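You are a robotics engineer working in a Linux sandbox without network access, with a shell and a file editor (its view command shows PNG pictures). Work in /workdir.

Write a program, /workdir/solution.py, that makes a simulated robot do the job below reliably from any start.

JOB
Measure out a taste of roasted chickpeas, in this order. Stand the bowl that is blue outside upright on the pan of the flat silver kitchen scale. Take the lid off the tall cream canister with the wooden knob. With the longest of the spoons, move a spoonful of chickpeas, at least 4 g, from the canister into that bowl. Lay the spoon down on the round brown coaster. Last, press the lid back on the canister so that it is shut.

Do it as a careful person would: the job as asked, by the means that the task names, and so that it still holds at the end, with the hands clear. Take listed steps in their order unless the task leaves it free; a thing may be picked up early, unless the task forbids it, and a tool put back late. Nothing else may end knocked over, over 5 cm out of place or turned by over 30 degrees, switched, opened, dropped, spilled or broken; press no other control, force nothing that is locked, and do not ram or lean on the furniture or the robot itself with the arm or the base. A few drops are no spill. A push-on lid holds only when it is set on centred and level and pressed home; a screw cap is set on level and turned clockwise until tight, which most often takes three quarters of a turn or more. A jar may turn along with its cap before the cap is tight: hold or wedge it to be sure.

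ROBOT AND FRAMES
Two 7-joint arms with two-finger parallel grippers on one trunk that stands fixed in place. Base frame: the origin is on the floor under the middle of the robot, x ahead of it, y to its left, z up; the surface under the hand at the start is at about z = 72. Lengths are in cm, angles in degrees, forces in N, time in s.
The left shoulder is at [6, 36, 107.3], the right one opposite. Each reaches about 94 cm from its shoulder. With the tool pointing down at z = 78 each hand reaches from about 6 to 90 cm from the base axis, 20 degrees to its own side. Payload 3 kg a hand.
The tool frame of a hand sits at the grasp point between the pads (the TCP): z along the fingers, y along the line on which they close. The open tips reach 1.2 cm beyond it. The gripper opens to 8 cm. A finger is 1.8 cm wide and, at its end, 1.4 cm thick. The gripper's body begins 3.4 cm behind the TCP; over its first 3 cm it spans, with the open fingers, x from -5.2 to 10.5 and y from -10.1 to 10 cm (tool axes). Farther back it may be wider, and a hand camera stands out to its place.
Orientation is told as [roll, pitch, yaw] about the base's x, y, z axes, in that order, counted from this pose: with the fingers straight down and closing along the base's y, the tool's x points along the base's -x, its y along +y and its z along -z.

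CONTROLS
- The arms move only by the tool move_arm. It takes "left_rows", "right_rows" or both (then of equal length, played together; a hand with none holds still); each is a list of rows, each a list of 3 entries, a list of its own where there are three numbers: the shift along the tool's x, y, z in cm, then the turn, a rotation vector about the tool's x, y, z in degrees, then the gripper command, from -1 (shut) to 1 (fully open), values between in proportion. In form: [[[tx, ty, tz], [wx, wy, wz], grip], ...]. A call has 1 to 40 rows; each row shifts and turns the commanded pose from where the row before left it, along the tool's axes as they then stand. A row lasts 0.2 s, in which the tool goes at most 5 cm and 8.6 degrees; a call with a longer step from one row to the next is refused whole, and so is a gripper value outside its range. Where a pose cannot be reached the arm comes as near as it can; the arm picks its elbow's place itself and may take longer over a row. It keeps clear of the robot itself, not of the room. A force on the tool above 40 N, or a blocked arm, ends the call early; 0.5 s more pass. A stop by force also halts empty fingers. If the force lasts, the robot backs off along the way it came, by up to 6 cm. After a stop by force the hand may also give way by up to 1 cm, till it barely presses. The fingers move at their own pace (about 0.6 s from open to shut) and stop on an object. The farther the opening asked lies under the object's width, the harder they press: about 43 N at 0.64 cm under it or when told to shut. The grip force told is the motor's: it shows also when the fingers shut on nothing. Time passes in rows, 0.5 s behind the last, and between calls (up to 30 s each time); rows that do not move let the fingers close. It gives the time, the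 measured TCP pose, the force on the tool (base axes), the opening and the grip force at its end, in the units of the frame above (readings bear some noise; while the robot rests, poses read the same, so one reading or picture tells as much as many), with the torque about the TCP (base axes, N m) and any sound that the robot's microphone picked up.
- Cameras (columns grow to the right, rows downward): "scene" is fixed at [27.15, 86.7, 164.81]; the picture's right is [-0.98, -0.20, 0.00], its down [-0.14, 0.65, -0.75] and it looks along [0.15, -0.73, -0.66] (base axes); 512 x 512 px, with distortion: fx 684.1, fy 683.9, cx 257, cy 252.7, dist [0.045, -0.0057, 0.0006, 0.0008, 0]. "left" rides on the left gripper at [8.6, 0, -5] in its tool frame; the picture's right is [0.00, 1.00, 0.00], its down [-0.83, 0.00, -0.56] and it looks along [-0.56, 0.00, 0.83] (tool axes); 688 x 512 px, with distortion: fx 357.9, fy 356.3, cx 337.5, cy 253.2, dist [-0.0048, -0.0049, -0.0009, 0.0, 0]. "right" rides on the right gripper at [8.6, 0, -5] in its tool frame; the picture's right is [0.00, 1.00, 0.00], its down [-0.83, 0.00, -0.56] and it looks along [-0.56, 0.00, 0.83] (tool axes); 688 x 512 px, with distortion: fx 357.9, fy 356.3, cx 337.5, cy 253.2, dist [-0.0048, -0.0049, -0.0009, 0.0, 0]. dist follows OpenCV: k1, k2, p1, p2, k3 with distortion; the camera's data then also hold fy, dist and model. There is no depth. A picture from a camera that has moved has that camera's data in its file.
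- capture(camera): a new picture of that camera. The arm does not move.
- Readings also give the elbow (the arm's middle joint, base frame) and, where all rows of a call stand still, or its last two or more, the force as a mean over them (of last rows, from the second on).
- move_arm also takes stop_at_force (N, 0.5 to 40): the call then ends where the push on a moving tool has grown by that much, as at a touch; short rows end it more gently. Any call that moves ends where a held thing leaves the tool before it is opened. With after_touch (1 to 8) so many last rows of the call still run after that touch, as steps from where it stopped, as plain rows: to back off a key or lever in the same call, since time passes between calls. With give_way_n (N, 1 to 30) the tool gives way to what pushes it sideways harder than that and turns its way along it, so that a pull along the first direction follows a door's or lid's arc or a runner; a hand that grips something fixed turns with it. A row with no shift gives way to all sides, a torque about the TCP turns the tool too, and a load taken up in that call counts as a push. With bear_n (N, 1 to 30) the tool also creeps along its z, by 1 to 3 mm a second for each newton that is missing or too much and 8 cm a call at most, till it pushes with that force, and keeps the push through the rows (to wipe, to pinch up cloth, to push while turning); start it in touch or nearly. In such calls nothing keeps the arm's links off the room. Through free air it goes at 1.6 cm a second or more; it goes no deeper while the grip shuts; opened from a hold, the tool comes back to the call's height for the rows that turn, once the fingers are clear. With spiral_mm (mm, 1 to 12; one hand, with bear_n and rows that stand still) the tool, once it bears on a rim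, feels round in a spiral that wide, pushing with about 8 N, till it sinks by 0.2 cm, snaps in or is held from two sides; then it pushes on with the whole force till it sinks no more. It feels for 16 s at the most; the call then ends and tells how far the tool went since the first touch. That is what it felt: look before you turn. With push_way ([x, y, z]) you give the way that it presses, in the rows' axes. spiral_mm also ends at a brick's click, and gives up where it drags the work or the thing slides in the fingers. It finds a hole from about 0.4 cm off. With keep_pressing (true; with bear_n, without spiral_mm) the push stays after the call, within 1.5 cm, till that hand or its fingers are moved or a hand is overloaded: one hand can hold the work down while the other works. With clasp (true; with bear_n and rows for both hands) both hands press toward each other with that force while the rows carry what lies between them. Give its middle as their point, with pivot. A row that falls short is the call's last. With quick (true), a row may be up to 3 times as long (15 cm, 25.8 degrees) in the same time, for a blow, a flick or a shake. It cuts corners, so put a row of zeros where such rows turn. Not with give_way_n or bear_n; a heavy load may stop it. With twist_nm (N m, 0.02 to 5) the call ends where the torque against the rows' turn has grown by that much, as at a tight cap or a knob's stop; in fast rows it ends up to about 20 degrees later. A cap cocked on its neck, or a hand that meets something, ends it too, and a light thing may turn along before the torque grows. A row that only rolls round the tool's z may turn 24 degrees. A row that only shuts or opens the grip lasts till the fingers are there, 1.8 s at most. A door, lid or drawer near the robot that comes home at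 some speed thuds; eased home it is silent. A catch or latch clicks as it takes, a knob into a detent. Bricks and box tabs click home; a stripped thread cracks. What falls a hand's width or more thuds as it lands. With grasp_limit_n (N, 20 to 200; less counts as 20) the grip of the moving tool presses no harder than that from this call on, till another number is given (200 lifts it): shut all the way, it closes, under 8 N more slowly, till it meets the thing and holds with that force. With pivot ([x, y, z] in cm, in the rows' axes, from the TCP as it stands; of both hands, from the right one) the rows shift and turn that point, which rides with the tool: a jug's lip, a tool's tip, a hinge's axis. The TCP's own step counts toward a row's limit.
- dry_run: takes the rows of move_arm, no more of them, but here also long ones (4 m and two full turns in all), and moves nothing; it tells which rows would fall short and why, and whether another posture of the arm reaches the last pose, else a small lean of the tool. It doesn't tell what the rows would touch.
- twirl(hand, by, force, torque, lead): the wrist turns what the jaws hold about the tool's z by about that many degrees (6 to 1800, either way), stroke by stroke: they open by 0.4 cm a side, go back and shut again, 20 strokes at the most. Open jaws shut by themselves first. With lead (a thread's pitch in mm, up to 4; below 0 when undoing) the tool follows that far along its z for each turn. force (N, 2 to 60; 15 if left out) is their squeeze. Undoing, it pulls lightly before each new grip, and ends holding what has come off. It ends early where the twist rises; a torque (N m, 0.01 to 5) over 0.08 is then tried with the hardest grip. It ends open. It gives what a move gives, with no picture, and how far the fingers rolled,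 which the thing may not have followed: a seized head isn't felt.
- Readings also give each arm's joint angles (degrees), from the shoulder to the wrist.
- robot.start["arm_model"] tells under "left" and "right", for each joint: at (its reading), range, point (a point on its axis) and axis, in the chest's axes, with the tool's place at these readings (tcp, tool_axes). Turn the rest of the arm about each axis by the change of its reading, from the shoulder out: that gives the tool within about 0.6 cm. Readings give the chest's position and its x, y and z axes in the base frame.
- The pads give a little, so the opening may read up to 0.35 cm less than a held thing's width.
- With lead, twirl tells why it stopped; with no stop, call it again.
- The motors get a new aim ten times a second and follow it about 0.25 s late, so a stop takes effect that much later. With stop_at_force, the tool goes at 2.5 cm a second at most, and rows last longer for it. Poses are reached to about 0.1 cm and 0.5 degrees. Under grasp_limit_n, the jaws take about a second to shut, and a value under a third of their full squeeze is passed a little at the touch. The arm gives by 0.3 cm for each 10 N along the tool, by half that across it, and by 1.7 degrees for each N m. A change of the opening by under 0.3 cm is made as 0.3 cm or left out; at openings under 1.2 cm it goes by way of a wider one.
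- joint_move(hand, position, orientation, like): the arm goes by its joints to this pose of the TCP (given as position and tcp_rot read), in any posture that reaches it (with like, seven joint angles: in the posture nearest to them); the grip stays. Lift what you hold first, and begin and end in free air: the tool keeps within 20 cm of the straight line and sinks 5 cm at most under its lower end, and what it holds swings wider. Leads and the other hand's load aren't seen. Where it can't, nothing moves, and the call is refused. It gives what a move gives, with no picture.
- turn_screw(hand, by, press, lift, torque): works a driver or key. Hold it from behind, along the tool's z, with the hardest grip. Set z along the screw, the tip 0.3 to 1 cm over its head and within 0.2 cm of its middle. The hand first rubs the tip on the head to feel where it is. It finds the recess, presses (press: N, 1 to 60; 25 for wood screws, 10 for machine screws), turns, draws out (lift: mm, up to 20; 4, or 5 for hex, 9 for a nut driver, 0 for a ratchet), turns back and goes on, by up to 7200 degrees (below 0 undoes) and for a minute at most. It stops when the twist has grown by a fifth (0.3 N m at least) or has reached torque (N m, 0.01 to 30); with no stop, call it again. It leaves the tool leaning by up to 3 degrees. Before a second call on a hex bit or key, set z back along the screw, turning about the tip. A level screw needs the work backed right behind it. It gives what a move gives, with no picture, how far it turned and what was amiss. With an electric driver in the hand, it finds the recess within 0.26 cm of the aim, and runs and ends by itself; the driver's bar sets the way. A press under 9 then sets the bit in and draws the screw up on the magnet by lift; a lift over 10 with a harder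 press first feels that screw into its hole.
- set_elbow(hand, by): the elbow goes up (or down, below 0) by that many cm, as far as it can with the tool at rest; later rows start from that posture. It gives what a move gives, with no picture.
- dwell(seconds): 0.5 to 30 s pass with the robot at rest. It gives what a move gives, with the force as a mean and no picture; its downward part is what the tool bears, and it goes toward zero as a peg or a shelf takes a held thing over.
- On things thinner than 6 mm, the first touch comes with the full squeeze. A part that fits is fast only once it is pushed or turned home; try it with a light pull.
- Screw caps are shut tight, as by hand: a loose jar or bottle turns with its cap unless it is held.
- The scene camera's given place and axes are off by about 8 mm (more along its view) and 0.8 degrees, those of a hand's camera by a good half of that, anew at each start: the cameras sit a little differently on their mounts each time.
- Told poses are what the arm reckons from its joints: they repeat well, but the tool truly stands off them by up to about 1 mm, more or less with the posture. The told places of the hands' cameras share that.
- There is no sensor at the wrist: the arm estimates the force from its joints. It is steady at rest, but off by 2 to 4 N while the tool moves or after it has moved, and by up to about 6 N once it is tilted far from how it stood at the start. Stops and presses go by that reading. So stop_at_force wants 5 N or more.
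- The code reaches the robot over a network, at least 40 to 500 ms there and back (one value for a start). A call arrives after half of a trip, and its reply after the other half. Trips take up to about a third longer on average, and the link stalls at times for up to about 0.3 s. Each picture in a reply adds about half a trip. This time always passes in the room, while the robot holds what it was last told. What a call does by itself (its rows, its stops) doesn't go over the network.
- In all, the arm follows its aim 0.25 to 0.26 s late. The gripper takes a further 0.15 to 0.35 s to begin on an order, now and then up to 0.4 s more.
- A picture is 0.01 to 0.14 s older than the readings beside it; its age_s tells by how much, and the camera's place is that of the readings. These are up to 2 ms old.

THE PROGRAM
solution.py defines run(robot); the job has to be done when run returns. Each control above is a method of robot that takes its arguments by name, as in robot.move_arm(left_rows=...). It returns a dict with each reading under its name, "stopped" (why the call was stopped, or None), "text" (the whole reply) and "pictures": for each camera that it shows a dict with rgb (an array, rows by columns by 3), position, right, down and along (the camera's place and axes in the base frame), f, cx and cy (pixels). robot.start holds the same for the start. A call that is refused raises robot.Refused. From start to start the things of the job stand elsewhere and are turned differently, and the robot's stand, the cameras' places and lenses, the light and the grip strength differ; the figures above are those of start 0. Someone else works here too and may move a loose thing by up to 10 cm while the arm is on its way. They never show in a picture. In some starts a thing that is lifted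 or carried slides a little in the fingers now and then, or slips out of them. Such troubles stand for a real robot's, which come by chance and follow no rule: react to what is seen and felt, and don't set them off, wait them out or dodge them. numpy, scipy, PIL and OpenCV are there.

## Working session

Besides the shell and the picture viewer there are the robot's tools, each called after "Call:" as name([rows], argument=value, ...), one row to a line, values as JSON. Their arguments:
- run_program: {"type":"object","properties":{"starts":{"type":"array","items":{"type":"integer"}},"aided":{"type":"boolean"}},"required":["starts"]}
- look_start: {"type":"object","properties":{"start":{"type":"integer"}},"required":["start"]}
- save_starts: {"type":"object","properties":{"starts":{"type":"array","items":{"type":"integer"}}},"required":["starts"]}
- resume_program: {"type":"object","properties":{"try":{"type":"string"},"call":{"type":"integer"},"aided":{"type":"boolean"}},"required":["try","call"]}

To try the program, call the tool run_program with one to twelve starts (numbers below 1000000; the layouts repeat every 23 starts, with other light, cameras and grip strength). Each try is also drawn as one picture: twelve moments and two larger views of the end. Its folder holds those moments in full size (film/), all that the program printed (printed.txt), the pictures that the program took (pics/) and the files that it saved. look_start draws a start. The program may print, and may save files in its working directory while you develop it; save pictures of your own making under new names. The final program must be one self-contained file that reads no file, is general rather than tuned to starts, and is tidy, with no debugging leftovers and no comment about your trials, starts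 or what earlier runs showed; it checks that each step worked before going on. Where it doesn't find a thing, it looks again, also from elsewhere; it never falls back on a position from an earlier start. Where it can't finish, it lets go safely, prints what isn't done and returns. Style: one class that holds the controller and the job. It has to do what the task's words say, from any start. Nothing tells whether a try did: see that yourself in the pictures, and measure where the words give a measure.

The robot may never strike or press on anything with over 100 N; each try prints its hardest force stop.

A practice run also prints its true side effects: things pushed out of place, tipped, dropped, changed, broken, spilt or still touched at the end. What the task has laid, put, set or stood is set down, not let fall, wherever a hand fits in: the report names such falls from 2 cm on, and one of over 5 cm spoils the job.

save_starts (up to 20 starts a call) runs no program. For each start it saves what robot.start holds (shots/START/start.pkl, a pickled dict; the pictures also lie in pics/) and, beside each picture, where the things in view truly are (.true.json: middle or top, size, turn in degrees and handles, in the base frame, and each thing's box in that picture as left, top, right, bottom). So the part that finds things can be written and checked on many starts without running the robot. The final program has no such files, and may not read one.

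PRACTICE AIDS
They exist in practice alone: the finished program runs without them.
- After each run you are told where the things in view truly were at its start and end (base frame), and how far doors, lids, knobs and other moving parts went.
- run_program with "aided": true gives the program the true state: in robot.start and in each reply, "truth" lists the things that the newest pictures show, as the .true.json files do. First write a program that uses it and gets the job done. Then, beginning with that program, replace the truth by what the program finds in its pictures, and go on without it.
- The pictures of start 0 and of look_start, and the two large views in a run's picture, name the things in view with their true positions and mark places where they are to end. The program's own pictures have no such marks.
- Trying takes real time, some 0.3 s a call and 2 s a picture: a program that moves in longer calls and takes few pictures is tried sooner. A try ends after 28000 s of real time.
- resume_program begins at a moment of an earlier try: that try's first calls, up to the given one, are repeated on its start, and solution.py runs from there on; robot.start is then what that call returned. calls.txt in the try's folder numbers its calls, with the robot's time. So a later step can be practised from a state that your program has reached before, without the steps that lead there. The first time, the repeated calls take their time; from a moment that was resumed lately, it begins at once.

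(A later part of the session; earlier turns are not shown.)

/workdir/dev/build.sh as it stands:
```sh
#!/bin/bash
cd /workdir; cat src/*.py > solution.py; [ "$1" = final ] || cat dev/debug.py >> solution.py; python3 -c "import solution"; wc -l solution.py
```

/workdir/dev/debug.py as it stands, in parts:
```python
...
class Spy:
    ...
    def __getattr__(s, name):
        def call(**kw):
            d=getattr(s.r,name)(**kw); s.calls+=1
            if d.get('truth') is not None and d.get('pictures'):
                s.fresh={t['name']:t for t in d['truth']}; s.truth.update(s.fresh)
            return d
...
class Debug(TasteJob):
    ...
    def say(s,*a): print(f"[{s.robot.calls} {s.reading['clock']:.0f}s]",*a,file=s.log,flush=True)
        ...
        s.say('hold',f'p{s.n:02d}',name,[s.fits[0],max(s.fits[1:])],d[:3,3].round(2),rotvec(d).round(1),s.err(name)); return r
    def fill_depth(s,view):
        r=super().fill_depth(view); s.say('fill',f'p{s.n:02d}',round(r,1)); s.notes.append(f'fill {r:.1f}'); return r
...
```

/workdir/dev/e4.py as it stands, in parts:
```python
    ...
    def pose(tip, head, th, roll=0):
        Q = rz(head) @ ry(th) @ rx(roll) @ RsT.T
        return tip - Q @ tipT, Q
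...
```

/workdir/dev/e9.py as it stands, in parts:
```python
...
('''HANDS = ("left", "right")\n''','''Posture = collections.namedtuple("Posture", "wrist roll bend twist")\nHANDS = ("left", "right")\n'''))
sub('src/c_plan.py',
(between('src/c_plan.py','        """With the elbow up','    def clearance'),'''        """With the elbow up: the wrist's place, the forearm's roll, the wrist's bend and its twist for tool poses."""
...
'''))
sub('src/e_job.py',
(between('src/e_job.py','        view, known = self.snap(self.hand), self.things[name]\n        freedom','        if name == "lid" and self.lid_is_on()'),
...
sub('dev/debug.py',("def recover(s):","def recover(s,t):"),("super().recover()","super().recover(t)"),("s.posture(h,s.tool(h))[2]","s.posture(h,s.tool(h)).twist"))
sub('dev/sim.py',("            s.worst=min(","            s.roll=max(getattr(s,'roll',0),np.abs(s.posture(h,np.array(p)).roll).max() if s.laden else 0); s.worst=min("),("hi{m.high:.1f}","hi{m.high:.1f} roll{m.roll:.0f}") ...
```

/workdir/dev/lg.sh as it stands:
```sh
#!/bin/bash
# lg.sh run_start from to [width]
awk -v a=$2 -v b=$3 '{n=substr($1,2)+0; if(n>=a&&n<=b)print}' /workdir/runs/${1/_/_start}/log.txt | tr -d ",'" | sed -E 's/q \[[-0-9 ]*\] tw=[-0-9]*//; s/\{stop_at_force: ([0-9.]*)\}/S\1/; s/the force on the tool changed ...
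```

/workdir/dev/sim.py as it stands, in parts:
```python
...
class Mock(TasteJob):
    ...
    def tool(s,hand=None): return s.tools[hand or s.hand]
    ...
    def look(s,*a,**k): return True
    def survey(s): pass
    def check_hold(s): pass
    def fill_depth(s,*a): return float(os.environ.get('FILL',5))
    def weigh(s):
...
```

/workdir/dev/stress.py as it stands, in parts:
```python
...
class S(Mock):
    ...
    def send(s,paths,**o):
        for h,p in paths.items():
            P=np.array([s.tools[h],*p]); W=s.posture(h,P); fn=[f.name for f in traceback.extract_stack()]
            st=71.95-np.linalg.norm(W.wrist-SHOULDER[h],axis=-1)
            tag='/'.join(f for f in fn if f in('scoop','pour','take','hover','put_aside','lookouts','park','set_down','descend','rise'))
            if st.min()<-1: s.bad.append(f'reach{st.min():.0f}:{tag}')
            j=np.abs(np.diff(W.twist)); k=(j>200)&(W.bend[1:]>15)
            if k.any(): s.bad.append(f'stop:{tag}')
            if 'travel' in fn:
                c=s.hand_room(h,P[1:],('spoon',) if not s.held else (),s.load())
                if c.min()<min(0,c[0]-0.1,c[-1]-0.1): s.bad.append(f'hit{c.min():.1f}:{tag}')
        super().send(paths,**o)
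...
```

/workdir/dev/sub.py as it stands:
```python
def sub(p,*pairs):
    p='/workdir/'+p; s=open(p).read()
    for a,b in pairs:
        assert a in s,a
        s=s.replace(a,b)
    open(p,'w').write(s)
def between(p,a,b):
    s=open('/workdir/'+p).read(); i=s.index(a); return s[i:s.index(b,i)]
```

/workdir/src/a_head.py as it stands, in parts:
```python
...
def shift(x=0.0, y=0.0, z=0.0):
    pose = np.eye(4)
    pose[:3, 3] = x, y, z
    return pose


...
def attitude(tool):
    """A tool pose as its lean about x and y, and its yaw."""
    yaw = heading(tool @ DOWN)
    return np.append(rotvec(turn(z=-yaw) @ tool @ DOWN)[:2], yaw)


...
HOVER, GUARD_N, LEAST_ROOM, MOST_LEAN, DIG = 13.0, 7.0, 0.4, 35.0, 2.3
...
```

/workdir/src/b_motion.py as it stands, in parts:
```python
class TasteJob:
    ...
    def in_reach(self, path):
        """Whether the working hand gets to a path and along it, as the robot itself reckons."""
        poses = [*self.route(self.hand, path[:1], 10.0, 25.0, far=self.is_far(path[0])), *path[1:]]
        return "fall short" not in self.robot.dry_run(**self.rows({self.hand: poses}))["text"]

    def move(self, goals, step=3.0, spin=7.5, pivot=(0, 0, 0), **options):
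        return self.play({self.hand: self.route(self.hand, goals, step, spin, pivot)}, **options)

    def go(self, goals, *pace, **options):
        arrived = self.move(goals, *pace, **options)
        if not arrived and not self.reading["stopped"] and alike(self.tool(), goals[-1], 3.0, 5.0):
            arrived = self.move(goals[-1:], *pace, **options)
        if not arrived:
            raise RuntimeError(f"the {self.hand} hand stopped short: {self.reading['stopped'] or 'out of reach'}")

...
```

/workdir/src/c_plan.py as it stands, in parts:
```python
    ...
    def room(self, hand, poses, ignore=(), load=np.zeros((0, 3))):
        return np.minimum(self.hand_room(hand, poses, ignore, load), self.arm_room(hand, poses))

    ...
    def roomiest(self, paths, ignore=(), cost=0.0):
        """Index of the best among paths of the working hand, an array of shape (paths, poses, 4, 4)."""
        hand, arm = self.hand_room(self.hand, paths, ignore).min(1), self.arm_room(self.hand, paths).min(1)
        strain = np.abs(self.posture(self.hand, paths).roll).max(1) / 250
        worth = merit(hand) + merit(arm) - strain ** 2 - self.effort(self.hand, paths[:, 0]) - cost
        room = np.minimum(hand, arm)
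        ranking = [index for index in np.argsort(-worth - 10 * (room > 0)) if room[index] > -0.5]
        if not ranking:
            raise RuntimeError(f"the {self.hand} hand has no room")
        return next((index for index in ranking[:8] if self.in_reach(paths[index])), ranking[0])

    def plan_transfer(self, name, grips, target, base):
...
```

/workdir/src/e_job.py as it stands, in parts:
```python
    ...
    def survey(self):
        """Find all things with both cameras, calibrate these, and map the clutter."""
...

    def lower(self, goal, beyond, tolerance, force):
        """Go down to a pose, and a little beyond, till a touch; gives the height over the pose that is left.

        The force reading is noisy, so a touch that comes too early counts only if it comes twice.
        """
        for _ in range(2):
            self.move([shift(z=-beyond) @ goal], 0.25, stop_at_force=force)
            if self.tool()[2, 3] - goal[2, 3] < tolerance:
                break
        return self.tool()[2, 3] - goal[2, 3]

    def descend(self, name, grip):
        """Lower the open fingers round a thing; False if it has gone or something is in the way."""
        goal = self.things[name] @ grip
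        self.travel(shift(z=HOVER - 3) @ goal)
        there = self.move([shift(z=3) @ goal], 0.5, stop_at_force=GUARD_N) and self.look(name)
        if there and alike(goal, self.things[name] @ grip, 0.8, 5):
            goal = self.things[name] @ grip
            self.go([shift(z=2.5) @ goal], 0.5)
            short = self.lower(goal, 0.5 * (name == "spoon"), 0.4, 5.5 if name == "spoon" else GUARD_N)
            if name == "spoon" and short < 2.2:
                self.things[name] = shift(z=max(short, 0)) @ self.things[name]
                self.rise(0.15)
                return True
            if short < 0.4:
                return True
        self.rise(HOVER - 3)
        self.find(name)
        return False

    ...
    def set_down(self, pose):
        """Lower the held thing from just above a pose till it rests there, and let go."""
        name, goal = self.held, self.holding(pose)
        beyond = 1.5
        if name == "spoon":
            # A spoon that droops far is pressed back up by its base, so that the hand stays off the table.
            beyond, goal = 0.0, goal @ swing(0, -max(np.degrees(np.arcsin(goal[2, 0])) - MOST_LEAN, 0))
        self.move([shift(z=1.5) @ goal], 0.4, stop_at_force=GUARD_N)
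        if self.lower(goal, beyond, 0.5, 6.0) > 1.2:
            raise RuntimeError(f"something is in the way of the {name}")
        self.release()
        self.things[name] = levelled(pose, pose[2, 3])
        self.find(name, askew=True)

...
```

```bash
cd /workdir/dev && python3 - <<'EOF'
from sub import *
import os
os.chdir('/workdir')
sub('src/e_job.py',
('''    def lower(self, goal, beyond, tolerance, force):
        """Go down to a pose, and a little beyond, till a touch; gives the height over the pose that is left.

        The force reading is noisy, so a touch that comes too early counts only if it comes twice.
        """
        for _ in range(2):
            self.move([shift(z=-beyond) @ goal], 0.25, stop_at_force=force)
            if self.tool()[2, 3] - goal[2, 3] < tolerance:
                break
        return self.tool()[2, 3] - goal[2, 3]
''','''    def lower(self, goal, beyond):
        """Go down to a pose, and a little beyond it, till a touch; gives the height that is left over the pose.

        The force reading is noisy, so a touch that comes too early counts only if it comes twice.
        """
        short = self.tool()[2, 3] - goal[2, 3]
        for _ in range(2):
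            self.move([shift(z=short - 0.4) @ goal, shift(z=-beyond) @ goal], 0.25, stop_at_force=6)
            short = self.tool()[2, 3] - goal[2, 3]
            if short < 0.4:
                break
        return short
'''),
('''            goal = self.things[name] @ grip
            self.go([shift(z=2.5) @ goal], 0.5)
            short = self.lower(goal, 0.5 * (name == "spoon"), 0.4, 5.5 if name == "spoon" else GUARD_N)
''','''            short = self.lower(self.things[name] @ grip, 0.5 * (name == "spoon"))
'''),
('''        self.move([shift(z=1.5) @ goal], 0.4, stop_at_force=GUARD_N)
        if self.lower(goal, beyond, 0.5, 6.0) > 1.2:
''','''        if self.lower(goal, beyond) > 1.2:
'''))
sub('dev/sim.py',("    def survey(s): pass\n","    def survey(s): pass\n    def in_reach(s,p): return True\n"))
EOF
cd /workdir && dev/build.sh && cd dev && (timeout 550 python3 sim.py $(seq 0 11) > s0.txt 2>&1 & timeout 550 python3 sim.py $(seq 12 22) > s1.txt 2>&1; wait; cat s0.txt s1.txt | grep -v "^Done" | cut -c1-230); grep -v " mv " ../runs/012_start57/log.txt | sed -n '/STEP serve/,/STEP shut/p' | cut -c1-170
```

```text
1296 solution.py
0 r:bowl7.9 h-15/4.8 r:lid1.3 put(42,15)c7.0 r:spoon1.2(s5.5 b25) h-60/6.7 h-60/2.5 h-15/3.0 r:lid5.0 h0/8.5 | 198s cpu1 arm0.1 hi3.6 roll57
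1 l:bowl5.2 h-105/5.1 l:lid1.3 put(53,18)c6.4 r:spoon2.8(s5.0 b20) h-60/8.1 h-60/2.3 h15/1.5 r:lid6.3 h-30/7.2 | 197s cpu1 arm1.5 hi3.6 roll53
2 l:bowl5.0 h-75/7.1 l:lid1.3 put(62,15)c7.7 l:spoon4.3(s5.5 b33) h45/4.7 h30/0.8 h30/1.9 l:lid4.5 h-15/5.6 | 200s cpu2 arm-3.1 hi3.6 roll46
3 l:bowl5.2 h-90/5.7 l:lid1.3 put(66,20)c8.7 l:spoon1.6(s5.0 b20) h45/5.1 h30/2.3 h0/1.8 l:lid4.8 h15/7.2 | 203s cpu1 arm1.0 hi3.6 roll54
4 r:bowl6.9 h-15/5.7 r:lid1.3 put(51,7)c7.5 r:spoon0.6(s5.5 b33) h-60/3.5 h-75/2.6 h15/0.6 r:lid5.1 h0/4.3 | 191s cpu1 arm0.6 hi3.6 roll52
5 l:bowl4.7 h-90/5.7 l:lid1.3 put(37,24)c7.8 r:spoon1.5(s5.0 b20) h-45/5.0 h-60/2.3 h-15/3.6 r:lid5.5 h-30/6.9 | 201s cpu1 arm0.0 hi3.6 roll59
6 l:bowl5.6 h90/4.6 l:lid1.3 put(64,14)c6.5 r:spoon1.4(s5.0 b20) h-45/7.0 h-60/2.3 put(50,-0)c5.2 l:spoon2.5(s5.0 b20) h15/3.9 l:lid5.1 h-15/6.7 | 232s cpu1 arm0.6 hi3.6 roll50
7 l:bowl5.1 h-75/5.1 l:lid1.3 put(63,16)c8.8 l:spoon4.8(s5.0 b20) h45/5.5 h30/2.3 h15/3.3 l:lid4.7 h15/8.4 | 193s cpu1 arm1.7 hi3.6 roll55
8 l:bowl4.1 h30/6.6 l:lid1.3 put(69,-3)c7.9 l:spoon1.4(s5.0 b20) h60/5.9 h45/2.3 h75/3.1 l:lid5.2 h15/5.6 | 195s cpu1 arm1.7 hi3.6 roll66
9 l:bowl5.9 h-90/5.6 l:lid1.3 put(53,8)c4.5 r:spoon2.7(s5.0 b20) h-60/7.5 h-60/2.3 h15/3.5 r:lid5.4 h-30/7.5 | 194s cpu1 arm1.6 hi3.6 roll52
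10 l:bowl4.6 h-105/5.6 l:lid1.3 put(60,17)c8.2 l:spoon4.1(s5.0 b20) h60/6.4 h45/2.3 h30/4.6 l:lid3.4 h45/7.5 | 198s cpu1 arm1.6 hi3.6 roll67
11 l:bowl4.6 h30/6.9 l:lid1.3 put(67,-8)c6.9 l:spoon2.3(s5.0 b20) h60/7.8 h15/2.3 h-75/1.0 l:lid3.9 h-75/6.6 | 207s cpu1 arm1.3 hi3.6 roll47
12 l:bowl4.7 h-60/5.6 l:lid1.3 put(61,15)c7.7 l:spoon2.5(s5.0 b20) h45/6.8 h45/2.3 h-75/1.8 l:lid3.8 h-45/7.1 | 196s cpu1 arm1.3 hi3.6 roll67
13 l:bowl5.8 h60/6.0 l:lid1.3 put(52,12)c11.9 r:spoon2.8(s5.0 b20) h-60/4.1 h-45/2.3 h0/2.2 r:lid5.5 h-15/5.5 | 205s cpu1 arm0.1 hi3.6 roll73
14 l:bowl5.2 h-90/6.0 l:lid1.3 put(53,9)c11.2 l:spoon2.0(s10.0 b0) put(31,7)c10.9 r:spoon3.1(s5.0 b20) h-60/6.3 h-75/2.3 h-15/3.8 r:lid5.7 h-15/6.2 | 223s cpu2 arm0.0 hi3.6 roll67
15 l:bowl5.2 h-75/5.1 l:lid1.3 put(58,-1)c2.5 r:spoon2.6(s5.0 b20) h-60/8.4 h-60/2.3 h-30/3.3 l:lid3.0 h30/3.0 | 204s cpu1 arm1.5 hi3.6 roll53
16 l:bowl4.8 h-105/5.6 l:lid1.3 put(63,14)c6.5 l:spoon1.8(s5.0 b20) h45/6.7 h45/2.0 h-15/3.2 l:lid4.8 h15/7.7 | 189s cpu1 arm1.3 hi3.6 roll67
17 l:bowl6.5 h60/6.5 r:lid1.3 put(43,13)c10.0 r:spoon3.1(s5.0 b20) h-60/4.6 h-60/2.3 h-15/5.2 r:lid4.8 h0/6.0 | 204s cpu1 arm1.7 hi3.6 roll53
18 r:bowl6.9 h-30/4.8 r:lid1.3 put(56,11)c3.4 r:spoon2.2(s5.0 b20) h-60/7.8 h-60/2.3 h90/3.4 l:lid3.8 h0/8.0 | 200s cpu1 arm1.7 hi3.6 roll53
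19 l:bowl3.5 h-15/6.9 l:lid1.3 put(57,15)c5.4 l:spoon0.6(s5.0 b20) h60/7.3 h30/2.2 h30/3.9 l:lid3.7 h0/7.2 | 194s cpu1 arm1.7 hi3.6 roll55
20 l:bowl3.9 h-45/3.6 l:lid1.3 put(68,9)c8.7 r:spoon2.8(s5.0 b20) h-60/7.1 h-60/2.3 h90/1.7 l:lid6.1 h15/6.9 | 215s cpu1 arm1.6 hi3.6 roll53
21 l:bowl4.6 h30/5.9 l:lid1.3 put(54,-3)c3.4 r:spoon3.8(s5.0 b20) h-60/8.3 h-60/2.3 h-30/4.9 r:lid3.8 h-15/8.6 | 197s cpu1 arm1.4 hi3.6 roll54
22 l:bowl5.0 h-105/5.6 l:lid1.3 put(60,15)c7.5 l:spoon2.2(s5.0 b20) h45/5.0 h45/2.0 h-75/1.8 l:lid4.3 h0/6.9 | 196s cpu1 arm1.3 hi3.6 roll67
[66 92s] STEP serve
[68 97s] look p22 spoon True ['1.00/206'] moved=0.07 err=[0.06, -0.22, 0.0] tilt=0/0 yaw=-0
[71 101s] look p23 spoon True ['0.99/276'] moved=0.03 err=[0.05, -0.26, 0.0] tilt=0/0 yaw=-0
[75 107s] grasp p24 spoon True ['0.99/182', '0.97/177'] err=[0.05, -0.06, 0.0] tilt=0/1 yaw=-1 in_hand [3.89 0.12 3.17] bias [-0.15  0.03  0.43] [-0.  -4.9 -0.3]
[77 108s] hold p25 spoon ['0.97/179', '0.99/187'] [ 0.  0. -0.] [ 0.  0. -0.] err=[0.33, -0.28, -0.06] tilt=0/1 yaw=0
[79 114s] hold p26 spoon ['0.79/147', '0.98/182'] [ 0.27 -0.08  0.09] [-0.  -4.5 -0.3] err=[0.49, 0.47, -0.3] tilt=3/8 yaw=1
[80 114s] look p27 canister True ['0.55/69', '0.72/92'] moved=0.18 err=[0.08, -0.09, 0.05] tilt=0/0
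[86 132s] hold p28 spoon ['0.97/179', '0.95/183'] [ 0. -0.  0.] [ 0. -0.  0.] err=[0.46, 0.51, -0.2] tilt=8/12 yaw=1
[90 143s] hold p29 spoon ['0.82/151', '0.99/184'] [-0.25 -0.02  0.05] [-0.  -1.3  1.2] err=[0.56, 0.1, -0.45] tilt=7/12 yaw=0
[91 143s] look p30 bowl True ['0.76/112'] moved=0.19 err=[0.22, 0.01, 0.0] tilt=0/0
[98 161s] look p31 scale True ['1.00/76'] moved=0.17 err=[0.21, -0.06, 0.0] tilt=0/0
[98 161s] display p31 338.0
[98 161s] STEP rest_spoon
[100 164s] hold p32 spoon ['0.98/187', '0.99/186'] [0. 0. 0.] [ 0. -0.  0.] err=[0.22, 0.44, -0.54] tilt=0/5 yaw=-0
[104 171s] look p33 spoon True ['0.96/195'] moved=0.27 err=[0.15, 0.05, 0.0] tilt=0/0 yaw=1
[106 172s] look p34 spoon True ['0.99/201'] moved=0.04 err=[0.17, 0.02, 0.0] tilt=0/0 yaw=1
[109 177s] look p35 spoon True ['0.99/270'] moved=0.07 err=[0.2, 0.08, 0.0] tilt=0/0 yaw=1
[113 183s] grasp p36 spoon True ['0.98/180', '0.98/182'] err=[0.1, 0.08, 0.0] tilt=0/0 yaw=-1 in_hand [3.97 0.04 3.12] bias [-0.12  0.    0.53] [-0.3 -5.6  0.3]
[115 184s] hold p37 spoon ['0.98/182', '0.99/189'] [0. 0. 0.] [-0.  0.  0.] err=[0.17, 0.42, -0.01] tilt=0/0 yaw=1
[118 195s] hold p38 spoon ['0.52/114', '0.96/180'] [0.23 0.13 0.11] [-0.  -3.1  0.2] err=[-0.11, -0.59, -0.25] tilt=1/2 yaw=1
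[119 195s] look p39 coaster True ['1.00/99'] moved=0.29 err=[-0.16, -0.1, 0.0] tilt=0/0
[124 205s] look p40 spoon True ['0.79/164'] moved=0.09 err=[-0.1, -0.61, 0.05] tilt=0/2 yaw=-0
[125 205s] look p41 coaster True ['1.00/109'] moved=0.07 err=[-0.1, -0.07, 0.0] tilt=0/0
[125 205s] STEP stand_bowl
[125 205s] STEP shut_canister
```

```bash
cd /workdir/dev && sed -i "s/            j=np.abs(np.diff(W.twist))/            sh=min(np.linalg.norm((q-S)[:,:2],axis=1).min() for q in (W.wrist,P[:,:3,3]-WRIST_BACK*P[:,:3,2]) for S in SHOULDER.values())\n            if sh<19: s.bad.append(f'shoulder{sh:.0f}:{tag}')\n            j=np.abs(np.diff(W.twist))/" stress.py && (timeout 560 python3 stress.py 0 92 > s0.txt 2>&1 & timeout 560 python3 stress.py 92 184 > s1.txt 2>&1; wait; cat s0.txt s1.txt | cut -c1-230)
```

```text
26 3 spoon [] Done, with 9 g of chickpe ['stop:take/descend'] 
88 19 coaster [] Done, with 9 g of chickpe ['reach-4:pour/hover', 'reach-6:pour/hover'] 
Counter({True: 92})
94 2 coaster [] Done, with 9 g of chickpe ['reach-3:scoop/hover'] 
114 22 spoon [] Done, with 9 g of chickpe ['hit-0.5:hover'] 
117 2 spoon [] Done, with 9 g of chickpe ['reach-2:scoop/hover'] 
140 2 canister [] Done, with 9 g of chickpe ['reach-2:scoop/hover'] 
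157 19 none [] Done, with 9 g of chickpe ['reach-4:pour/hover', 'reach-6:pour/hover'] 
165 4 canister [] Done, with 9 g of chickpe ['stop:set_down/set_down'] 
171 10 coaster [] Done, with 9 g of chickpe ['hit-0.4:hover'] 
183 22 none [] Done, with 9 g of chickpe ['hit-0.5:hover'] 
Counter({True: 92})
```

```bash
cd /workdir/dev && python3 - <<'EOF'
from sub import *
import os
os.chdir('/workdir')
sub('src/c_plan.py',
('''        return next((index for index in ranking[:8] if self.in_reach(paths[index])), ranking[0])
''','''        return next((index for index in ranking[:8] if room[index] > 0 and self.in_reach(paths[index])), ranking[0])
'''))
sub('dev/debug.py',("    def fill_depth(s,view):","    def in_reach(s,path):\n        r=super().in_reach(path)\n        if not r: s.say('NOREACH',path[0][:3,3].round(0),attitude(path[0]).round(0),s.robot.last.get('text')[:200])\n        return r\n    def fill_depth(s,view):"),
("s.calls+=1\n","s.calls+=1; s.last=d\n"))
EOF
cd /workdir && dev/build.sh
```

```text
1300 solution.py
```

Call:
run_program(starts=[60,66,67,68,63,48,50,69], aided=true)

```text
start 60: the program ran to its end; ended at 283 s after 169 calls; force stops 0; side effects: none; picture: runs/015_start60/film.png
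truly, at the start (base frame, cm): rinsing bowl middle [38.1, 16.4, 75.4], turned -168.0 degrees; kitchen scale pan top [40.8, -21.0, 73.8], turned -90.0 degrees; chickpea canister middle [58.0, -12.5, 78.7], turned 171.0 degrees; spoon middle [35.0, -3.9, 72.9], turned 165.0 degrees; coaster middle [78.3, 6.1, 72.3], turned 158.0 degrees; lid middle [58.0, -12.5, 86.3], turned 171.0 degrees; mug middle [61.4, 38.2, 84.4], turned -114.0 degrees; mug middle [68.3, 37.5, 84.4], turned -128.0 degrees; saucer middle [57.5, -30.5, 72.9], turned -90.0 degrees; teaspoon middle [68.0, -31.0, 72.7], turned 93.0 degrees; tea cup middle [77.2, 38.1, 83.6], turned -97.0 degrees; teaspoon middle [72.0, -31.0, 72.7], turned 86.0 degrees; milk jug middle [78.0, -40.0, 77.0], turned 60.0 degrees; tea cup middle [84.7, 37.4, 83.6], turned -92.0 degrees; sugar bowl lid middle [85.0, -27.5, 79.6], turned -90.0 degrees; saucer middle [57.5, -47.0, 72.9], turned -90.0 degrees
truly, at the end (base frame, cm): rinsing bowl middle [40.9, -22.2, 77.2], turned 115.0 degrees; kitchen scale pan top [40.8, -21.0, 73.8], turned -90.0 degrees; chickpea canister middle [58.2, -12.5, 78.7], turned 172.0 degrees; spoon middle [75.2, 6.9, 73.2], turned -15.0 degrees; coaster middle [78.4, 6.1, 72.3], turned 158.0 degrees; mug middle [61.4, 38.2, 84.4], turned -114.0 degrees
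truly, parts that move: kitchen scale tare button slides from 0 (shut) to 2 (open) mm: -0 at the start, -0 to -0 on the way, -0 at the end
Done, with 10 g of chickpeas in the bowl.
['bowl moved 7@17', 333.0, 'fill 5.1', 343.0]

start 66: the program ran to its end; ended at 367 s after 207 calls; force stops 0; side effects: none; picture: runs/015_start66/film.png
truly, at the start (base frame, cm): rinsing bowl middle [41.5, 16.1, 75.4], turned -58.0 degrees; kitchen scale pan top [50.8, -26.0, 73.8], turned -90.0 degrees; chickpea canister middle [63.0, -10.2, 78.7], turned 171.0 degrees; spoon middle [43.4, -1.0, 72.9], turned -10.0 degrees; coaster middle [79.3, -7.7, 72.3], turned 48.0 degrees; mug middle [71.4, 33.2, 84.4], turned -114.0 degrees; lid middle [63.0, -10.2, 86.3], turned 171.0 degrees; mug middle [78.3, 32.5, 84.4], turned -128.0 degrees; kitchen scale tare button middle [40.4, -31.5, 73.9], slid to -0.0 (shut 0.0, open 0.2); kitchen scale middle [49.0, -26.0, 72.9], turned -90.0 degrees; paper napkin middle [72.5, 44.9, 81.2], its own corners [[65.7, 51.6, 83.7], [65.4, 38.1, 83.4], [80.4, 38.1, 80.8], [80.4, 51.7, 80.8]], 100% lying open; paper napkin middle [72.5, 45.0, 81.0], its own corners [[65.7, 51.7, 83.5], [65.4, 38.1, 83.2], [80.4, 38.2, 80.7], [80.4, 51.8, 80.7]], 98% lying open; paper napkin middle [72.5, 44.9, 80.9], its own corners [[65.6, 51.6, 83.3], [65.4, 38.1, 83.1], [80.4, 38.1, 80.6], [80.4, 51.7, 80.6]], 100% lying open; tea cup middle [87.2, 33.1, 83.6], turned -97.0 degrees; saucer middle [67.5, -35.5, 72.9], turned -90.0 degrees; serving tray middle [85.0, 40.0, 82.0], turned -90.0 degrees
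truly, at the end (base frame, cm): rinsing bowl middle [50.8, -25.8, 77.2], turned -100.0 degrees; kitchen scale pan top [50.8, -26.0, 73.8], turned -90.0 degrees; chickpea canister middle [63.0, -10.2, 78.7], turned 171.0 degrees; spoon middle [79.3, -10.6, 73.2], turned 91.0 degrees; coaster middle [79.3, -7.4, 72.3], turned 48.0 degrees
truly, parts that move: kitchen scale tare button slides from 0 (shut) to 2 (open) mm: -0 at the start, -0 to -0 on the way, -0 at the end
Trouble: the bowl slipped out of the fingers.
Trouble: the spoon slipped out of the fingers.
Trouble: the spoon met something in the bowl.
Done, with 11 g of chickpeas in the bowl.
[333.0, 'fill 4.5', 'spoon moved 11@105', 344.0]

start 67: the program ran to its end; ended at 261 s after 137 calls; force stops 0; side effects: none; picture: runs/015_start67/film.png
truly, at the start (base frame, cm): rinsing bowl middle [36.9, 11.5, 75.4], turned -2.0 degrees; kitchen scale pan top [45.8, -26.0, 73.8], turned -90.0 degrees; chickpea canister middle [70.2, -7.1, 78.7], turned 125.0 degrees; spoon middle [39.7, -6.6, 72.9], turned -39.0 degrees; coaster middle [57.1, 10.5, 72.3], turned -167.0 degrees; mug middle [66.4, 33.2, 84.4], turned -114.0 degrees; mug middle [73.3, 32.5, 84.4], turned -128.0 degrees; paper napkin middle [67.5, 44.9, 81.2], its own corners [[60.7, 51.6, 83.7], [60.4, 38.0, 83.4], [75.4, 38.1, 80.8], [75.4, 51.7, 80.8]], 100% lying open; paper napkin middle [67.5, 44.9, 81.0], its own corners [[60.7, 51.7, 83.5], [60.4, 38.1, 83.2], [75.4, 38.2, 80.7], [75.4, 51.8, 80.7]], 98% lying open; paper napkin middle [67.5, 44.9, 80.9], its own corners [[60.6, 51.6, 83.3], [60.4, 38.1, 83.1], [75.4, 38.1, 80.6], [75.4, 51.7, 80.6]], 100% lying open; paper napkin middle [67.5, 44.9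, 80.8], its own corners [[60.6, 51.7, 83.2], [60.4, 38.1, 82.9], [75.4, 38.2, 80.5], [75.4, 51.8, 80.5]], 97% lying open; saucer middle [62.5, -35.5, 72.9], turned -90.0 degrees; tea cup middle [82.2, 33.1, 83.6], turned -97.0 degrees; teaspoon middle [73.0, -36.0, 72.7], turned 93.0 degrees; lid middle [70.2, -7.1, 86.3], turned 125.0 degrees; serving tray middle [80.0, 40.0, 82.0], turned -90.0 degrees
truly, at the end (base frame, cm): rinsing bowl middle [45.9, -26.2, 77.2], turned 57.0 degrees; kitchen scale pan top [45.8, -26.0, 73.8], turned -90.0 degrees; chickpea canister middle [70.5, -7.0, 78.7], turned 125.0 degrees; spoon middle [54.1, 12.3, 73.2], turned -29.0 degrees; coaster middle [57.1, 10.5, 72.3], turned -166.0 degrees
truly, parts that move: kitchen scale tare button slides from 0 (shut) to 2 (open) mm: -0 at the start, -0 to -0 on the way, -0 at the end
Done, with 12 g of chickpeas in the bowl.
[333.0, 'fill 4.7', nan, 345.0]

start 68: the program ran to its end; ended at 264 s after 170 calls; force stops 0; side effects: none; picture: runs/015_start68/film.png
truly, at the start (base frame, cm): rinsing bowl middle [39.3, 22.5, 75.4], turned 68.0 degrees; kitchen scale pan top [45.8, -21.0, 73.8], turned -90.0 degrees; chickpea canister middle [66.0, -6.0, 78.7], turned -171.0 degrees; spoon middle [44.0, 1.0, 72.9], turned 65.0 degrees; coaster middle [82.7, 3.7, 72.3], turned 1.0 degrees; mug middle [66.4, 38.2, 84.4], turned -114.0 degrees; mug middle [73.3, 37.5, 84.4], turned -128.0 degrees; lid middle [66.0, -6.0, 86.3], turned -171.0 degrees; saucer middle [62.5, -30.5, 72.9], turned -90.0 degrees; teaspoon middle [73.0, -31.0, 72.7], turned 93.0 degrees; tea cup middle [82.2, 38.1, 83.6], turned -97.0 degrees; teaspoon middle [77.0,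 -31.0, 72.7], turned 86.0 degrees; paper napkin middle [67.5, 49.9, 81.2], its own corners [[60.7, 56.6, 83.7], [60.4, 43.1, 83.4], [75.4, 43.1, 80.8], [75.4, 56.7, 80.8]], 100% lying open; paper napkin middle [67.5, 50.0, 81.0], its own corners [[60.7, 56.7, 83.5], [60.4, 43.1, 83.2], [75.4, 43.2, 80.7], [75.4, 56.8, 80.7]], 98% lying open; paper napkin middle [67.5, 49.9, 80.9], its own corners [[60.6, 56.6, 83.3], [60.4, 43.1, 83.1], [75.4, 43.1, 80.6], [75.4, 56.7, 80.6]], 100% lying open; paper napkin middle [67.5, 50.0, 80.8], its own corners [[60.6, 56.7, 83.2], [60.4, 43.1, 82.9], [75.4, 43.2, 80.5], [75.4, 56.8, 80.5]], 97% lying open
truly, at the end (base frame, cm): rinsing bowl middle [45.8, -22.3, 77.2], turned -37.0 degrees; kitchen scale pan top [45.8, -21.0, 73.8], turned -90.0 degrees; chickpea canister middle [66.1, -6.0, 78.7], turned -171.0 degrees; spoon middle [80.5, 6.8, 73.2], turned -76.0 degrees; coaster middle [81.3, 3.7, 72.3], turned 2.0 degrees
truly, parts that move: kitchen scale tare button slides from 0 (shut) to 2 (open) mm: -0 at the start, -0 to -0 on the way, -0 at the end
Trouble: the spoon slipped out of the fingers.
Done, with 6 g of chickpeas in the bowl.
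[333.0, 'fill 4.3', 'spoon moved 8@79', 339.0, 'spoon moved 4@122']

start 63: the program ran to its end; ended at 237 s after 139 calls; force stops 0; side effects: none; picture: runs/015_start63/film.png
truly, at the start (base frame, cm): rinsing bowl middle [46.8, 12.9, 75.4], turned -48.0 degrees; kitchen scale pan top [50.8, -26.0, 73.8], turned -90.0 degrees; chickpea canister middle [73.8, -5.7, 78.7], turned 97.0 degrees; spoon middle [48.4, -3.8, 72.9], turned -167.0 degrees; coaster middle [70.6, 8.0, 72.3], turned 103.0 degrees; mug middle [71.4, 33.2, 84.4], turned -114.0 degrees; mug middle [78.3, 32.5, 84.4], turned -128.0 degrees; lid middle [73.8, -5.7, 86.3], turned 97.0 degrees; paper napkin middle [72.5, 44.9, 81.2], its own corners [[65.7, 51.6, 83.7], [65.4, 38.0, 83.4], [80.4, 38.1, 80.8], [80.4, 51.7, 80.8]], 100% lying open; paper napkin middle [72.5, 44.9, 81.0], its own corners [[65.7, 51.7, 83.5], [65.4, 38.1, 83.2], [80.4, 38.2, 80.7], [80.4, 51.8, 80.7]], 98% lying open; paper napkin middle [72.5, 44.9, 80.9], its own corners [[65.6, 51.6, 83.3], [65.4, 38.1, 83.1], [80.4, 38.1, 80.6], [80.4, 51.7, 80.6]], 100% lying open; kitchen scale middle [49.0, -26.0, 72.9], turned -90.0 degrees; kitchen scale tare button middle [40.4, -31.5, 73.9], slid to -0.0 (shut 0.0, open 0.2); saucer middle [67.5, -35.5, 72.9], turned -90.0 degrees; tea cup middle [87.2, 33.1, 83.6], turned -97.0 degrees; serving tray middle [85.0, 40.0, 82.0], turned -90.0 degrees
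truly, at the end (base frame, cm): rinsing bowl middle [50.8, -26.3, 77.2], turned 9.0 degrees; kitchen scale pan top [50.8, -26.0, 73.8], turned -90.0 degrees; chickpea canister middle [73.8, -5.7, 78.7], turned 97.0 degrees; spoon middle [67.5, 8.9, 73.2], turned -15.0 degrees; coaster middle [70.6, 8.0, 72.3], turned 103.0 degrees
truly, parts that move: kitchen scale tare button slides from 0 (shut) to 2 (open) mm: -0 at the start, -0 to -0 on the way, -0 at the end
Done, with 7 g of chickpeas in the bowl.
[333.0, 'fill 4.4', nan, 340.0]

start 48: the program ran to its end; ended at 291 s after 178 calls; force stops 1, the hardest at 40 N; side effects: none; picture: runs/015_start48/film.png
truly, at the start (base frame, cm): rinsing bowl middle [52.8, 22.7, 75.4], turned -160.0 degrees; kitchen scale pan top [55.8, -21.0, 73.8], turned -90.0 degrees; chickpea canister middle [69.8, -2.8, 78.7], turned -47.0 degrees; spoon middle [45.6, -0.7, 72.9], turned -122.0 degrees; coaster middle [87.7, 14.8, 72.3], turned 23.0 degrees; lid middle [69.8, -2.8, 86.3], turned -47.0 degrees; kitchen scale middle [54.0, -21.0, 72.9], turned -90.0 degrees; kitchen scale tare button middle [45.4, -26.5, 73.9], slid to -0.0 (shut 0.0, open 0.2); saucer middle [72.5, -30.5, 72.9], turned -90.0 degrees; mug middle [76.4, 38.2, 84.4], turned -114.0 degrees; teaspoon middle [83.0, -31.0, 72.7], turned 93.0 degrees; mug middle [83.3, 37.5, 84.4], turned -128.0 degrees; teaspoon middle [87.0, -31.0, 72.7], turned 86.0 degrees; saucer middle [72.5, -47.0, 72.9], turned -90.0 degrees; paper napkin middle [77.5, 49.9, 81.2], its own corners [[70.7, 56.6, 83.7], [70.4, 43.1, 83.4], [85.4, 43.1, 80.8], [85.4, 56.7, 80.8]], 100% lying open; paper napkin middle [77.5, 50.0, 81.0], its own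 corners [[70.7, 56.7, 83.5], [70.4, 43.1, 83.2], [85.4, 43.2, 80.7], [85.4, 56.8, 80.7]], 98% lying open
truly, at the end (base frame, cm): rinsing bowl middle [55.8, -21.1, 77.2], turned 96.0 degrees; kitchen scale pan top [55.8, -21.0, 73.8], turned -90.0 degrees; chickpea canister middle [69.9, -3.1, 78.7], turned -47.0 degrees; spoon middle [85.0, 13.1, 73.2], turned 27.0 degrees; coaster middle [87.7, 14.8, 72.3], turned 23.0 degrees
truly, parts that move: kitchen scale tare button slides from 0 (shut) to 2 (open) mm: -0 at the start, -0 to -0 on the way, -0 at the end
Trouble: the left hand stopped short: out of reach.
Trouble: the left hand stopped short: stopped in row 11 (left hand): the force on the tool passed its limit at 40 N (the readings are from after the stop); the commanded pose is now the measured one.
Trouble: the left hand stopped short: out of reach.
Trouble: the spoon slipped out of the fingers.
Done, with 8 g of chickpeas in the bowl.
['bowl moved 8@17', 333.0, 'fill 4.7', 341.0, 'spoon moved 10@135']

start 50: the program ran to its end; ended at 300 s after 192 calls; force stops 0; side effects: none; picture: runs/015_start50/film.png
truly, at the start (base frame, cm): rinsing bowl middle [51.8, 9.2, 75.4], turned -4.0 degrees; kitchen scale pan top [55.8, -26.0, 73.8], turned -90.0 degrees; chickpea canister middle [78.2, -12.6, 78.7], turned 170.0 degrees; spoon middle [50.6, -9.4, 72.9], turned 22.0 degrees; coaster middle [86.9, 9.1, 72.3], turned 16.0 degrees; lid middle [78.2, -12.6, 86.3], turned 170.0 degrees; kitchen scale middle [54.0, -26.0, 72.9], turned -90.0 degrees; mug middle [76.4, 33.2, 84.4], turned -114.0 degrees; kitchen scale tare button middle [45.4, -31.5, 73.9], slid to -0.0 (shut 0.0, open 0.2); saucer middle [72.5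, -35.5, 72.9], turned -90.0 degrees; mug middle [83.3, 32.5, 84.4], turned -128.0 degrees; teaspoon middle [83.0, -36.0, 72.7], turned 93.0 degrees; teaspoon middle [87.0, -36.0, 72.7], turned 86.0 degrees; paper napkin middle [77.5, 44.9, 81.2], its own corners [[70.7, 51.6, 83.7], [70.4, 38.1, 83.4], [85.4, 38.1, 80.8], [85.4, 51.7, 80.8]], 100% lying open; saucer middle [72.5, -52.0, 72.9], turned -90.0 degrees; paper napkin middle [77.5, 45.0, 81.0], its own corners [[70.7, 51.7, 83.5], [70.4, 38.1, 83.2], [85.4, 38.2, 80.7], [85.4, 51.8, 80.7]], 98% lying open
truly, at the end (base frame, cm): rinsing bowl middle [55.7, -27.6, 77.2], turned -40.0 degrees; kitchen scale pan top [55.8, -26.0, 73.8], turned -90.0 degrees; chickpea canister middle [78.1, -12.5, 78.7], turned 170.0 degrees; spoon middle [76.0, -8.5, 85.0], turned -48.0 degrees; coaster middle [86.9, 9.1, 72.3], turned 16.0 degrees
truly, parts that move: kitchen scale tare button slides from 0 (shut) to 2 (open) mm: -0 at the start, -0 to -0 on the way, -0 at the end
Trouble: the bowl slipped out of the fingers.
Trouble: the spoon slipped out of the fingers.
Trouble: the spoon is not to be seen.
Trouble: the spoon is not to be seen.
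Trouble: the spoon is not to be seen.
Trouble: the spoon is not to be seen.
Trouble: the spoon is not to be seen.
Not done: spoon the chickpeas into the bowl, lay the spoon on the coaster, leave the bowl on the scale, press the lid on.
[333.0, 'fill 4.5', 'spoon moved 2@93', 333.0, 'spoon moved 5@135']

start 69: the program ran to its end; ended at 226 s after 138 calls; force stops 0; side effects: none; picture: runs/015_start69/film.png
truly, at the start (base frame, cm): rinsing bowl middle [40.9, 17.2, 75.4], turned 161.0 degrees; kitchen scale pan top [50.8, -26.0, 73.8], turned -90.0 degrees; chickpea canister middle [67.4, -2.2, 78.7], turned 103.0 degrees; spoon middle [41.5, -3.7, 72.9], turned 42.0 degrees; coaster middle [67.8, 11.9, 72.3], turned 109.0 degrees; mug middle [71.4, 33.2, 84.4], turned -114.0 degrees; lid middle [67.4, -2.2, 86.3], turned 103.0 degrees; mug middle [78.3, 32.5, 84.4], turned -128.0 degrees; kitchen scale middle [49.0, -26.0, 72.9], turned -90.0 degrees; paper napkin middle [72.5, 44.9, 81.2], its own corners [[65.7, 51.6, 83.7], [65.4, 38.0, 83.4], [80.4, 38.1, 80.8], [80.4, 51.7, 80.8]], 100% lying open; paper napkin middle [72.5, 44.9, 81.0], its own corners [[65.7, 51.7, 83.5], [65.4, 38.1, 83.2], [80.4, 38.2, 80.7], [80.4, 51.8, 80.7]], 98% lying open; paper napkin middle [72.5, 44.9, 80.9], its own corners [[65.6, 51.6, 83.3], [65.4, 38.1, 83.1], [80.4, 38.1, 80.6], [80.4, 51.7, 80.6]], 100% lying open; paper napkin middle [72.5, 44.9, 80.8], its own corners [[65.6, 51.7, 83.2], [65.4, 38.1, 82.9], [80.4, 38.2, 80.5], [80.4, 51.8, 80.5]], 97% lying open; kitchen scale tare button middle [40.4, -31.5, 73.9], slid to -0.0 (shut 0.0, open 0.2); tea cup middle [87.2, 33.1, 83.6], turned -97.0 degrees; serving tray middle [85.0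, 40.0, 82.0], turned -90.0 degrees
truly, at the end (base frame, cm): rinsing bowl middle [50.7, -26.3, 77.2], turned 140.0 degrees; kitchen scale pan top [50.8, -26.0, 73.8], turned -90.0 degrees; chickpea canister middle [67.2, -2.2, 78.7], turned 103.0 degrees; spoon middle [64.6, 12.8, 73.2], turned -15.0 degrees; coaster middle [67.8, 11.9, 72.3], turned 109.0 degrees
truly, parts that move: kitchen scale tare button slides from 0 (shut) to 2 (open) mm: -0 at the start, -0 to -0 on the way, -0 at the end
Done, with 8 g of chickpeas in the bowl.
[333.0, 'fill 4.5', nan, 341.0]
```

```bash
cd /workdir && dev/lg.sh 015_50 84 150 170
```

```text
[84 114s] hold p24 lid [0.75/121 0.86/126] [0.1 0.02 0.01] [-0. -1. 0.] err=[-0.06 0.02 0.08] tilt=1/0
[85 116s] mv r 14 S6 [51.6 6.86 75.89] d=1.50/0.3 F [-0.1 -2.0 1.9] w 2.0 row 10 (right hand): FORCE
[86 118s] mv r 3 [51.6 6.98 75.91] d=0.12/0.0 F [0.4 -1.9 0.8] w 4.6 
[87 121s] mv r 10 [51.58 6.93 88.84] d=0.09/0.0 F [-0.1 -1.1 1.7] w 4.6 
[88 121s] look p25 lid True [1.00/173] moved=0.31 err=[0.07 0.05 0.0] tilt=0/0
[90 125s] mv r 14 [77.39 -6.09 98.99] d=0.16/0.6 F [-0.7 -0.9 0.9] w 4.6 
[91 125s] look p26 canister True [1.00/278] moved=0.14 err=[0.08 -0.15 0.05] tilt=0/0
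[91 125s] fill p26 4.5
[91 125s] STEP serve
[92 128s] mv r 12 [47.11 -10.95 86.8] d=0.21/0.3 F [-0.5 -0.6 1.1] w 2.6 
[93 128s] look p27 spoon True [0.44/82 0.93/178 0.57/108 0.47/86] moved=1.84 err=[0.01 -0.01 0.0] tilt=0/17 yaw=-0
[94 130s] mv r 2 [46.41 -9.29 86.51] d=0.12/0.4 F [-0.9 -1.0 1.6] w 2.6 
[95 130s] look p28 spoon True [0.90/174] moved=0.04 err=[0.03 0.03 0.0] tilt=0/17 yaw=-0
[96 131s] mv r 2 [46.52 -9.13 83.59] d=0.08/0.4 F [0.4 -0.8 2.0] w 2.6 
[97 135s] mv r 14 S7.0 [46.45 -9.18 76.53] d=0.08/0.4 F [1.2 -0.9 2.6] w 2.6 
[98 135s] look p29 spoon True [0.94/288] moved=0.05 err=[-0.02 0.03 0.0] tilt=0/17 yaw=-0
[99 138s] mv r 15 S6 [46.4 -9.22 73.55] d=0.46/0.3 F [-0.7 -2.1 2.0] w 2.6 row 15 (right hand): FORCE
[100 139s] mv r 1 [46.42 -9.22 73.69] d=0.02/0.0 F [-0.4 -1.5 0.4] w 2.6 
[101 141s] mv r 3 [46.42 -9.22 73.69] d=0.00/0.0 F [-0.3 -1.6 0.5] w 0.91 
[102 141s] grasp p30 spoon True [0.78/157 0.73/148] err=[-0.02 0.03 0.0] tilt=0/18 yaw=-1 in_hand [2.61 0.33 3.7 ] bias [-0.02 -0. -0.08] [-0. 1. 0.1]
[103 142s] mv r 4 [46.41 -9.26 76.65] d=0.06/0.1 F [-0.1 -0.8 -1.0] w 0.91 
[104 142s] hold p31 spoon [0.75/149 0.96/193] [ 0.25 -0.06 0.16] [ 0.1 -9.5 1.3] err=[0.41 -0.21 -0.73] tilt=10/18 yaw=-1
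[106 147s] mv r 19 [70.48 -4.37 88.28] d=0.04/0.5 F [-0.5 -0.5 3.0] w 0.94 
[107 147s] hold p32 spoon [0.49/107 0.87/132] [ 0.22 -0.13 0.04] [ 0. 0.9 -0.7] err=[0.26 -0.67 -0.33] tilt=9/23 yaw=-1
[108 147s] look p33 canister True [0.93/225] moved=0.27 err=[-0.15 -0.0 0.05] tilt=0/0
[109 149s] mv r 2 [70.04 -4.18 88.19] d=0.05/0.6 F [0.0 -0.2 1.5] w 0.94 
[110 152s] mv r 11 [72.56 -6.75 98.81] d=0.06/0.6 F [-1.6 -1.6 -0.2] w 0.94 
[111 155s] mv r 13 S7.0 [72.66 -6.85 92.99] d=0.08/0.2 F [0.1 -2.2 2.4] w 0.91 
[112 158s] mv r 15 S10 [73.82 -7.94 88.58] d=0.05/0.2 F [-1.0 -1.1 1.7] w 0.91 
[113 165s] mv r 30 S10 [70.01 -4.13 87.55] d=0.11/0.1 F [-0.6 -0.5 1.0] w 0.21 
[114 165s] hold p34 spoon [0.29/72 0.64/101] [-0.03 -0.38 -0.03] [-0.1 3.9 3.1] err=[0.14 -0.68 0.19] tilt=12/88 yaw=-11
[115 166s] mv r 2 [69.81 -4.49 87.68] d=0.04/0.3 F [-1.1 -0.5 0.7] w 0.21 
[117 174s] mv r 33 [52.7 -16.21 84.86] d=0.11/0.4 F [0.3 -1.4 1.4] w 0.21 
[118 174s] hold p35 spoon [0.39/79 0.44/89] [ 0. -0. 0.] [ 0. -0. -0.] err=[-0.2 -0.6 0.21] tilt=8/86 yaw=-12
[119 174s] look p36 bowl True [0.89/212] moved=0.26 err=[-0.0 -0.04 0.0] tilt=0/0
[120 175s] mv r 2 [52.5 -16.2 84.75] d=0.09/0.2 F [-0.1 -2.0 2.0] w 0.21 
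[121 183s] mv r 33 S7.0 [54.86 -24.77 90.46] d=0.04/0.2 F [-0.9 -1.9 1.5] w 0.21 
[122 184s] mv r 4 [54.79 -24.73 90.55] d=0.08/0.2 F [-0.4 -2.8 2.9] w 0.21 
[123 186s] mv r 3 [54.79 -24.76 90.51] d=0.05/0.0 F [-0.3 -2.6 2.6] w 0.21 
[124 187s] mv r 3 [54.82 -24.78 97.54] d=0.05/0.1 F [1.5 -2.5 0.0] w 0.21 
[126 190s] mv r 13 [47.48 -23.66 92.11] d=0.06/0.2 F [-0.8 -1.9 0.8] w 0.21 
[127 190s] look p37 scale True [1.00/73] moved=0.09 err=[0.02 0.01 0.0] tilt=0/0
[127 190s] display p37 333.0
[129 194s] mv r 17 [72.19 -2.66 88.25] d=0.10/0.2 F [-1.1 -2.2 0.2] w 0.21 
[130 194s] hold p38 spoon [0.56/118 0.63/114] [ 0. -0. 0.] [ 0. -0. -0.] err=[0.01 -0.55 0.75] tilt=8/87 yaw=-11
[131 194s] look p39 canister True [0.90/209] moved=0.12 err=[-0.13 0.12 0.05] tilt=0/0
[132 196s] mv r 2 [72.15 -2.43 88.09] d=0.11/0.2 F [-0.5 -1.8 0.6] w 0.18 
[132 196s] ERROR the spoon slipped out of the fingers [serve:1141 scoop:1102 hover:1014 carry:999 travel:364 go:327 move:324 play:290 send:1258 send:280]
[132 196s] RECOVER 
[133 197s] mv r 3 [72.15 -2.43 88.09] d=0.00/0.0 F [-0.5 -1.8 1.0] w 2.6 
[134 199s] mv r 6 [72.09 -2.47 96.17] d=0.11/0.1 F [-0.9 -0.4 0.3] w 2.6 
[135 199s] look p40 spoon True [0.48/42 0.84/36 0.00/14 0.56/53] moved=4.64 err=[1.85 -2.37 -12.5] tilt=0/32 yaw=-4
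[136 206s] mv r 22 [31.7 -51.73 114.94] d=0.41/0.5 F [-0.6 -0.9 1.8] w 2.6 
[137 212s] mv l 26 [75.04 -6.46 86.58] d=0.09/0.2 F [0.6 1.8 0.2] w 2.63 
[138 212s] look p41 spoon False [0.00/0 0.31/23 0.25/25] moved=0.00 err=[1.85 -1.87 -12.3] tilt=0/33 yaw=-4
[140 217s] mv l 19 [73.87 -4.71 94.11] d=0.10/0.3 F [0.3 1.3 -0.4] w 2.63 
[141 217s] look p42 spoon False [0.00/0 0.53/21 0.21/15 0.00/7] moved=0.00 err=[1.85 -1.87 -12.3] tilt=0/33 yaw=-4
[143 220s] mv l 5 [77.1 -3.5 98.2] d=0.12/0.2 F [0.5 1.1 -0.6] w 2.63 
[144 220s] look p43 spoon False [0.00/5 0.00/20 0.36/20 0.46/27] moved=0.00 err=[1.85 -1.87 -12.3] tilt=0/34 yaw=-4
[146 223s] mv l 7 [72.65 -6.04 102.12] d=0.10/0.3 F [0.7 0.7 -0.2] w 2.63 
[147 223s] look p44 spoon False [0.00/0 0.00/19 0.42/31 0.26/16] moved=0.00 err=[1.85 -1.87 -12.3] tilt=0/34 yaw=-4
[147 223s] ERROR the spoon is not to be seen [serve:1139 take_spoon:1090 take:918 find:872 inspect:868]
[147 223s] RECOVER 
[148 229s] mv l 15 [75.05 -6.51 86.44] d=0.09/0.2 F [-0.1 1.8 -1.3] w 2.63 
[149 229s] look p45 spoon False [0.00/0 0.31/22 0.25/25] moved=0.00 err=[1.85 -1.87 -12.2] tilt=0/34 yaw=-4
```

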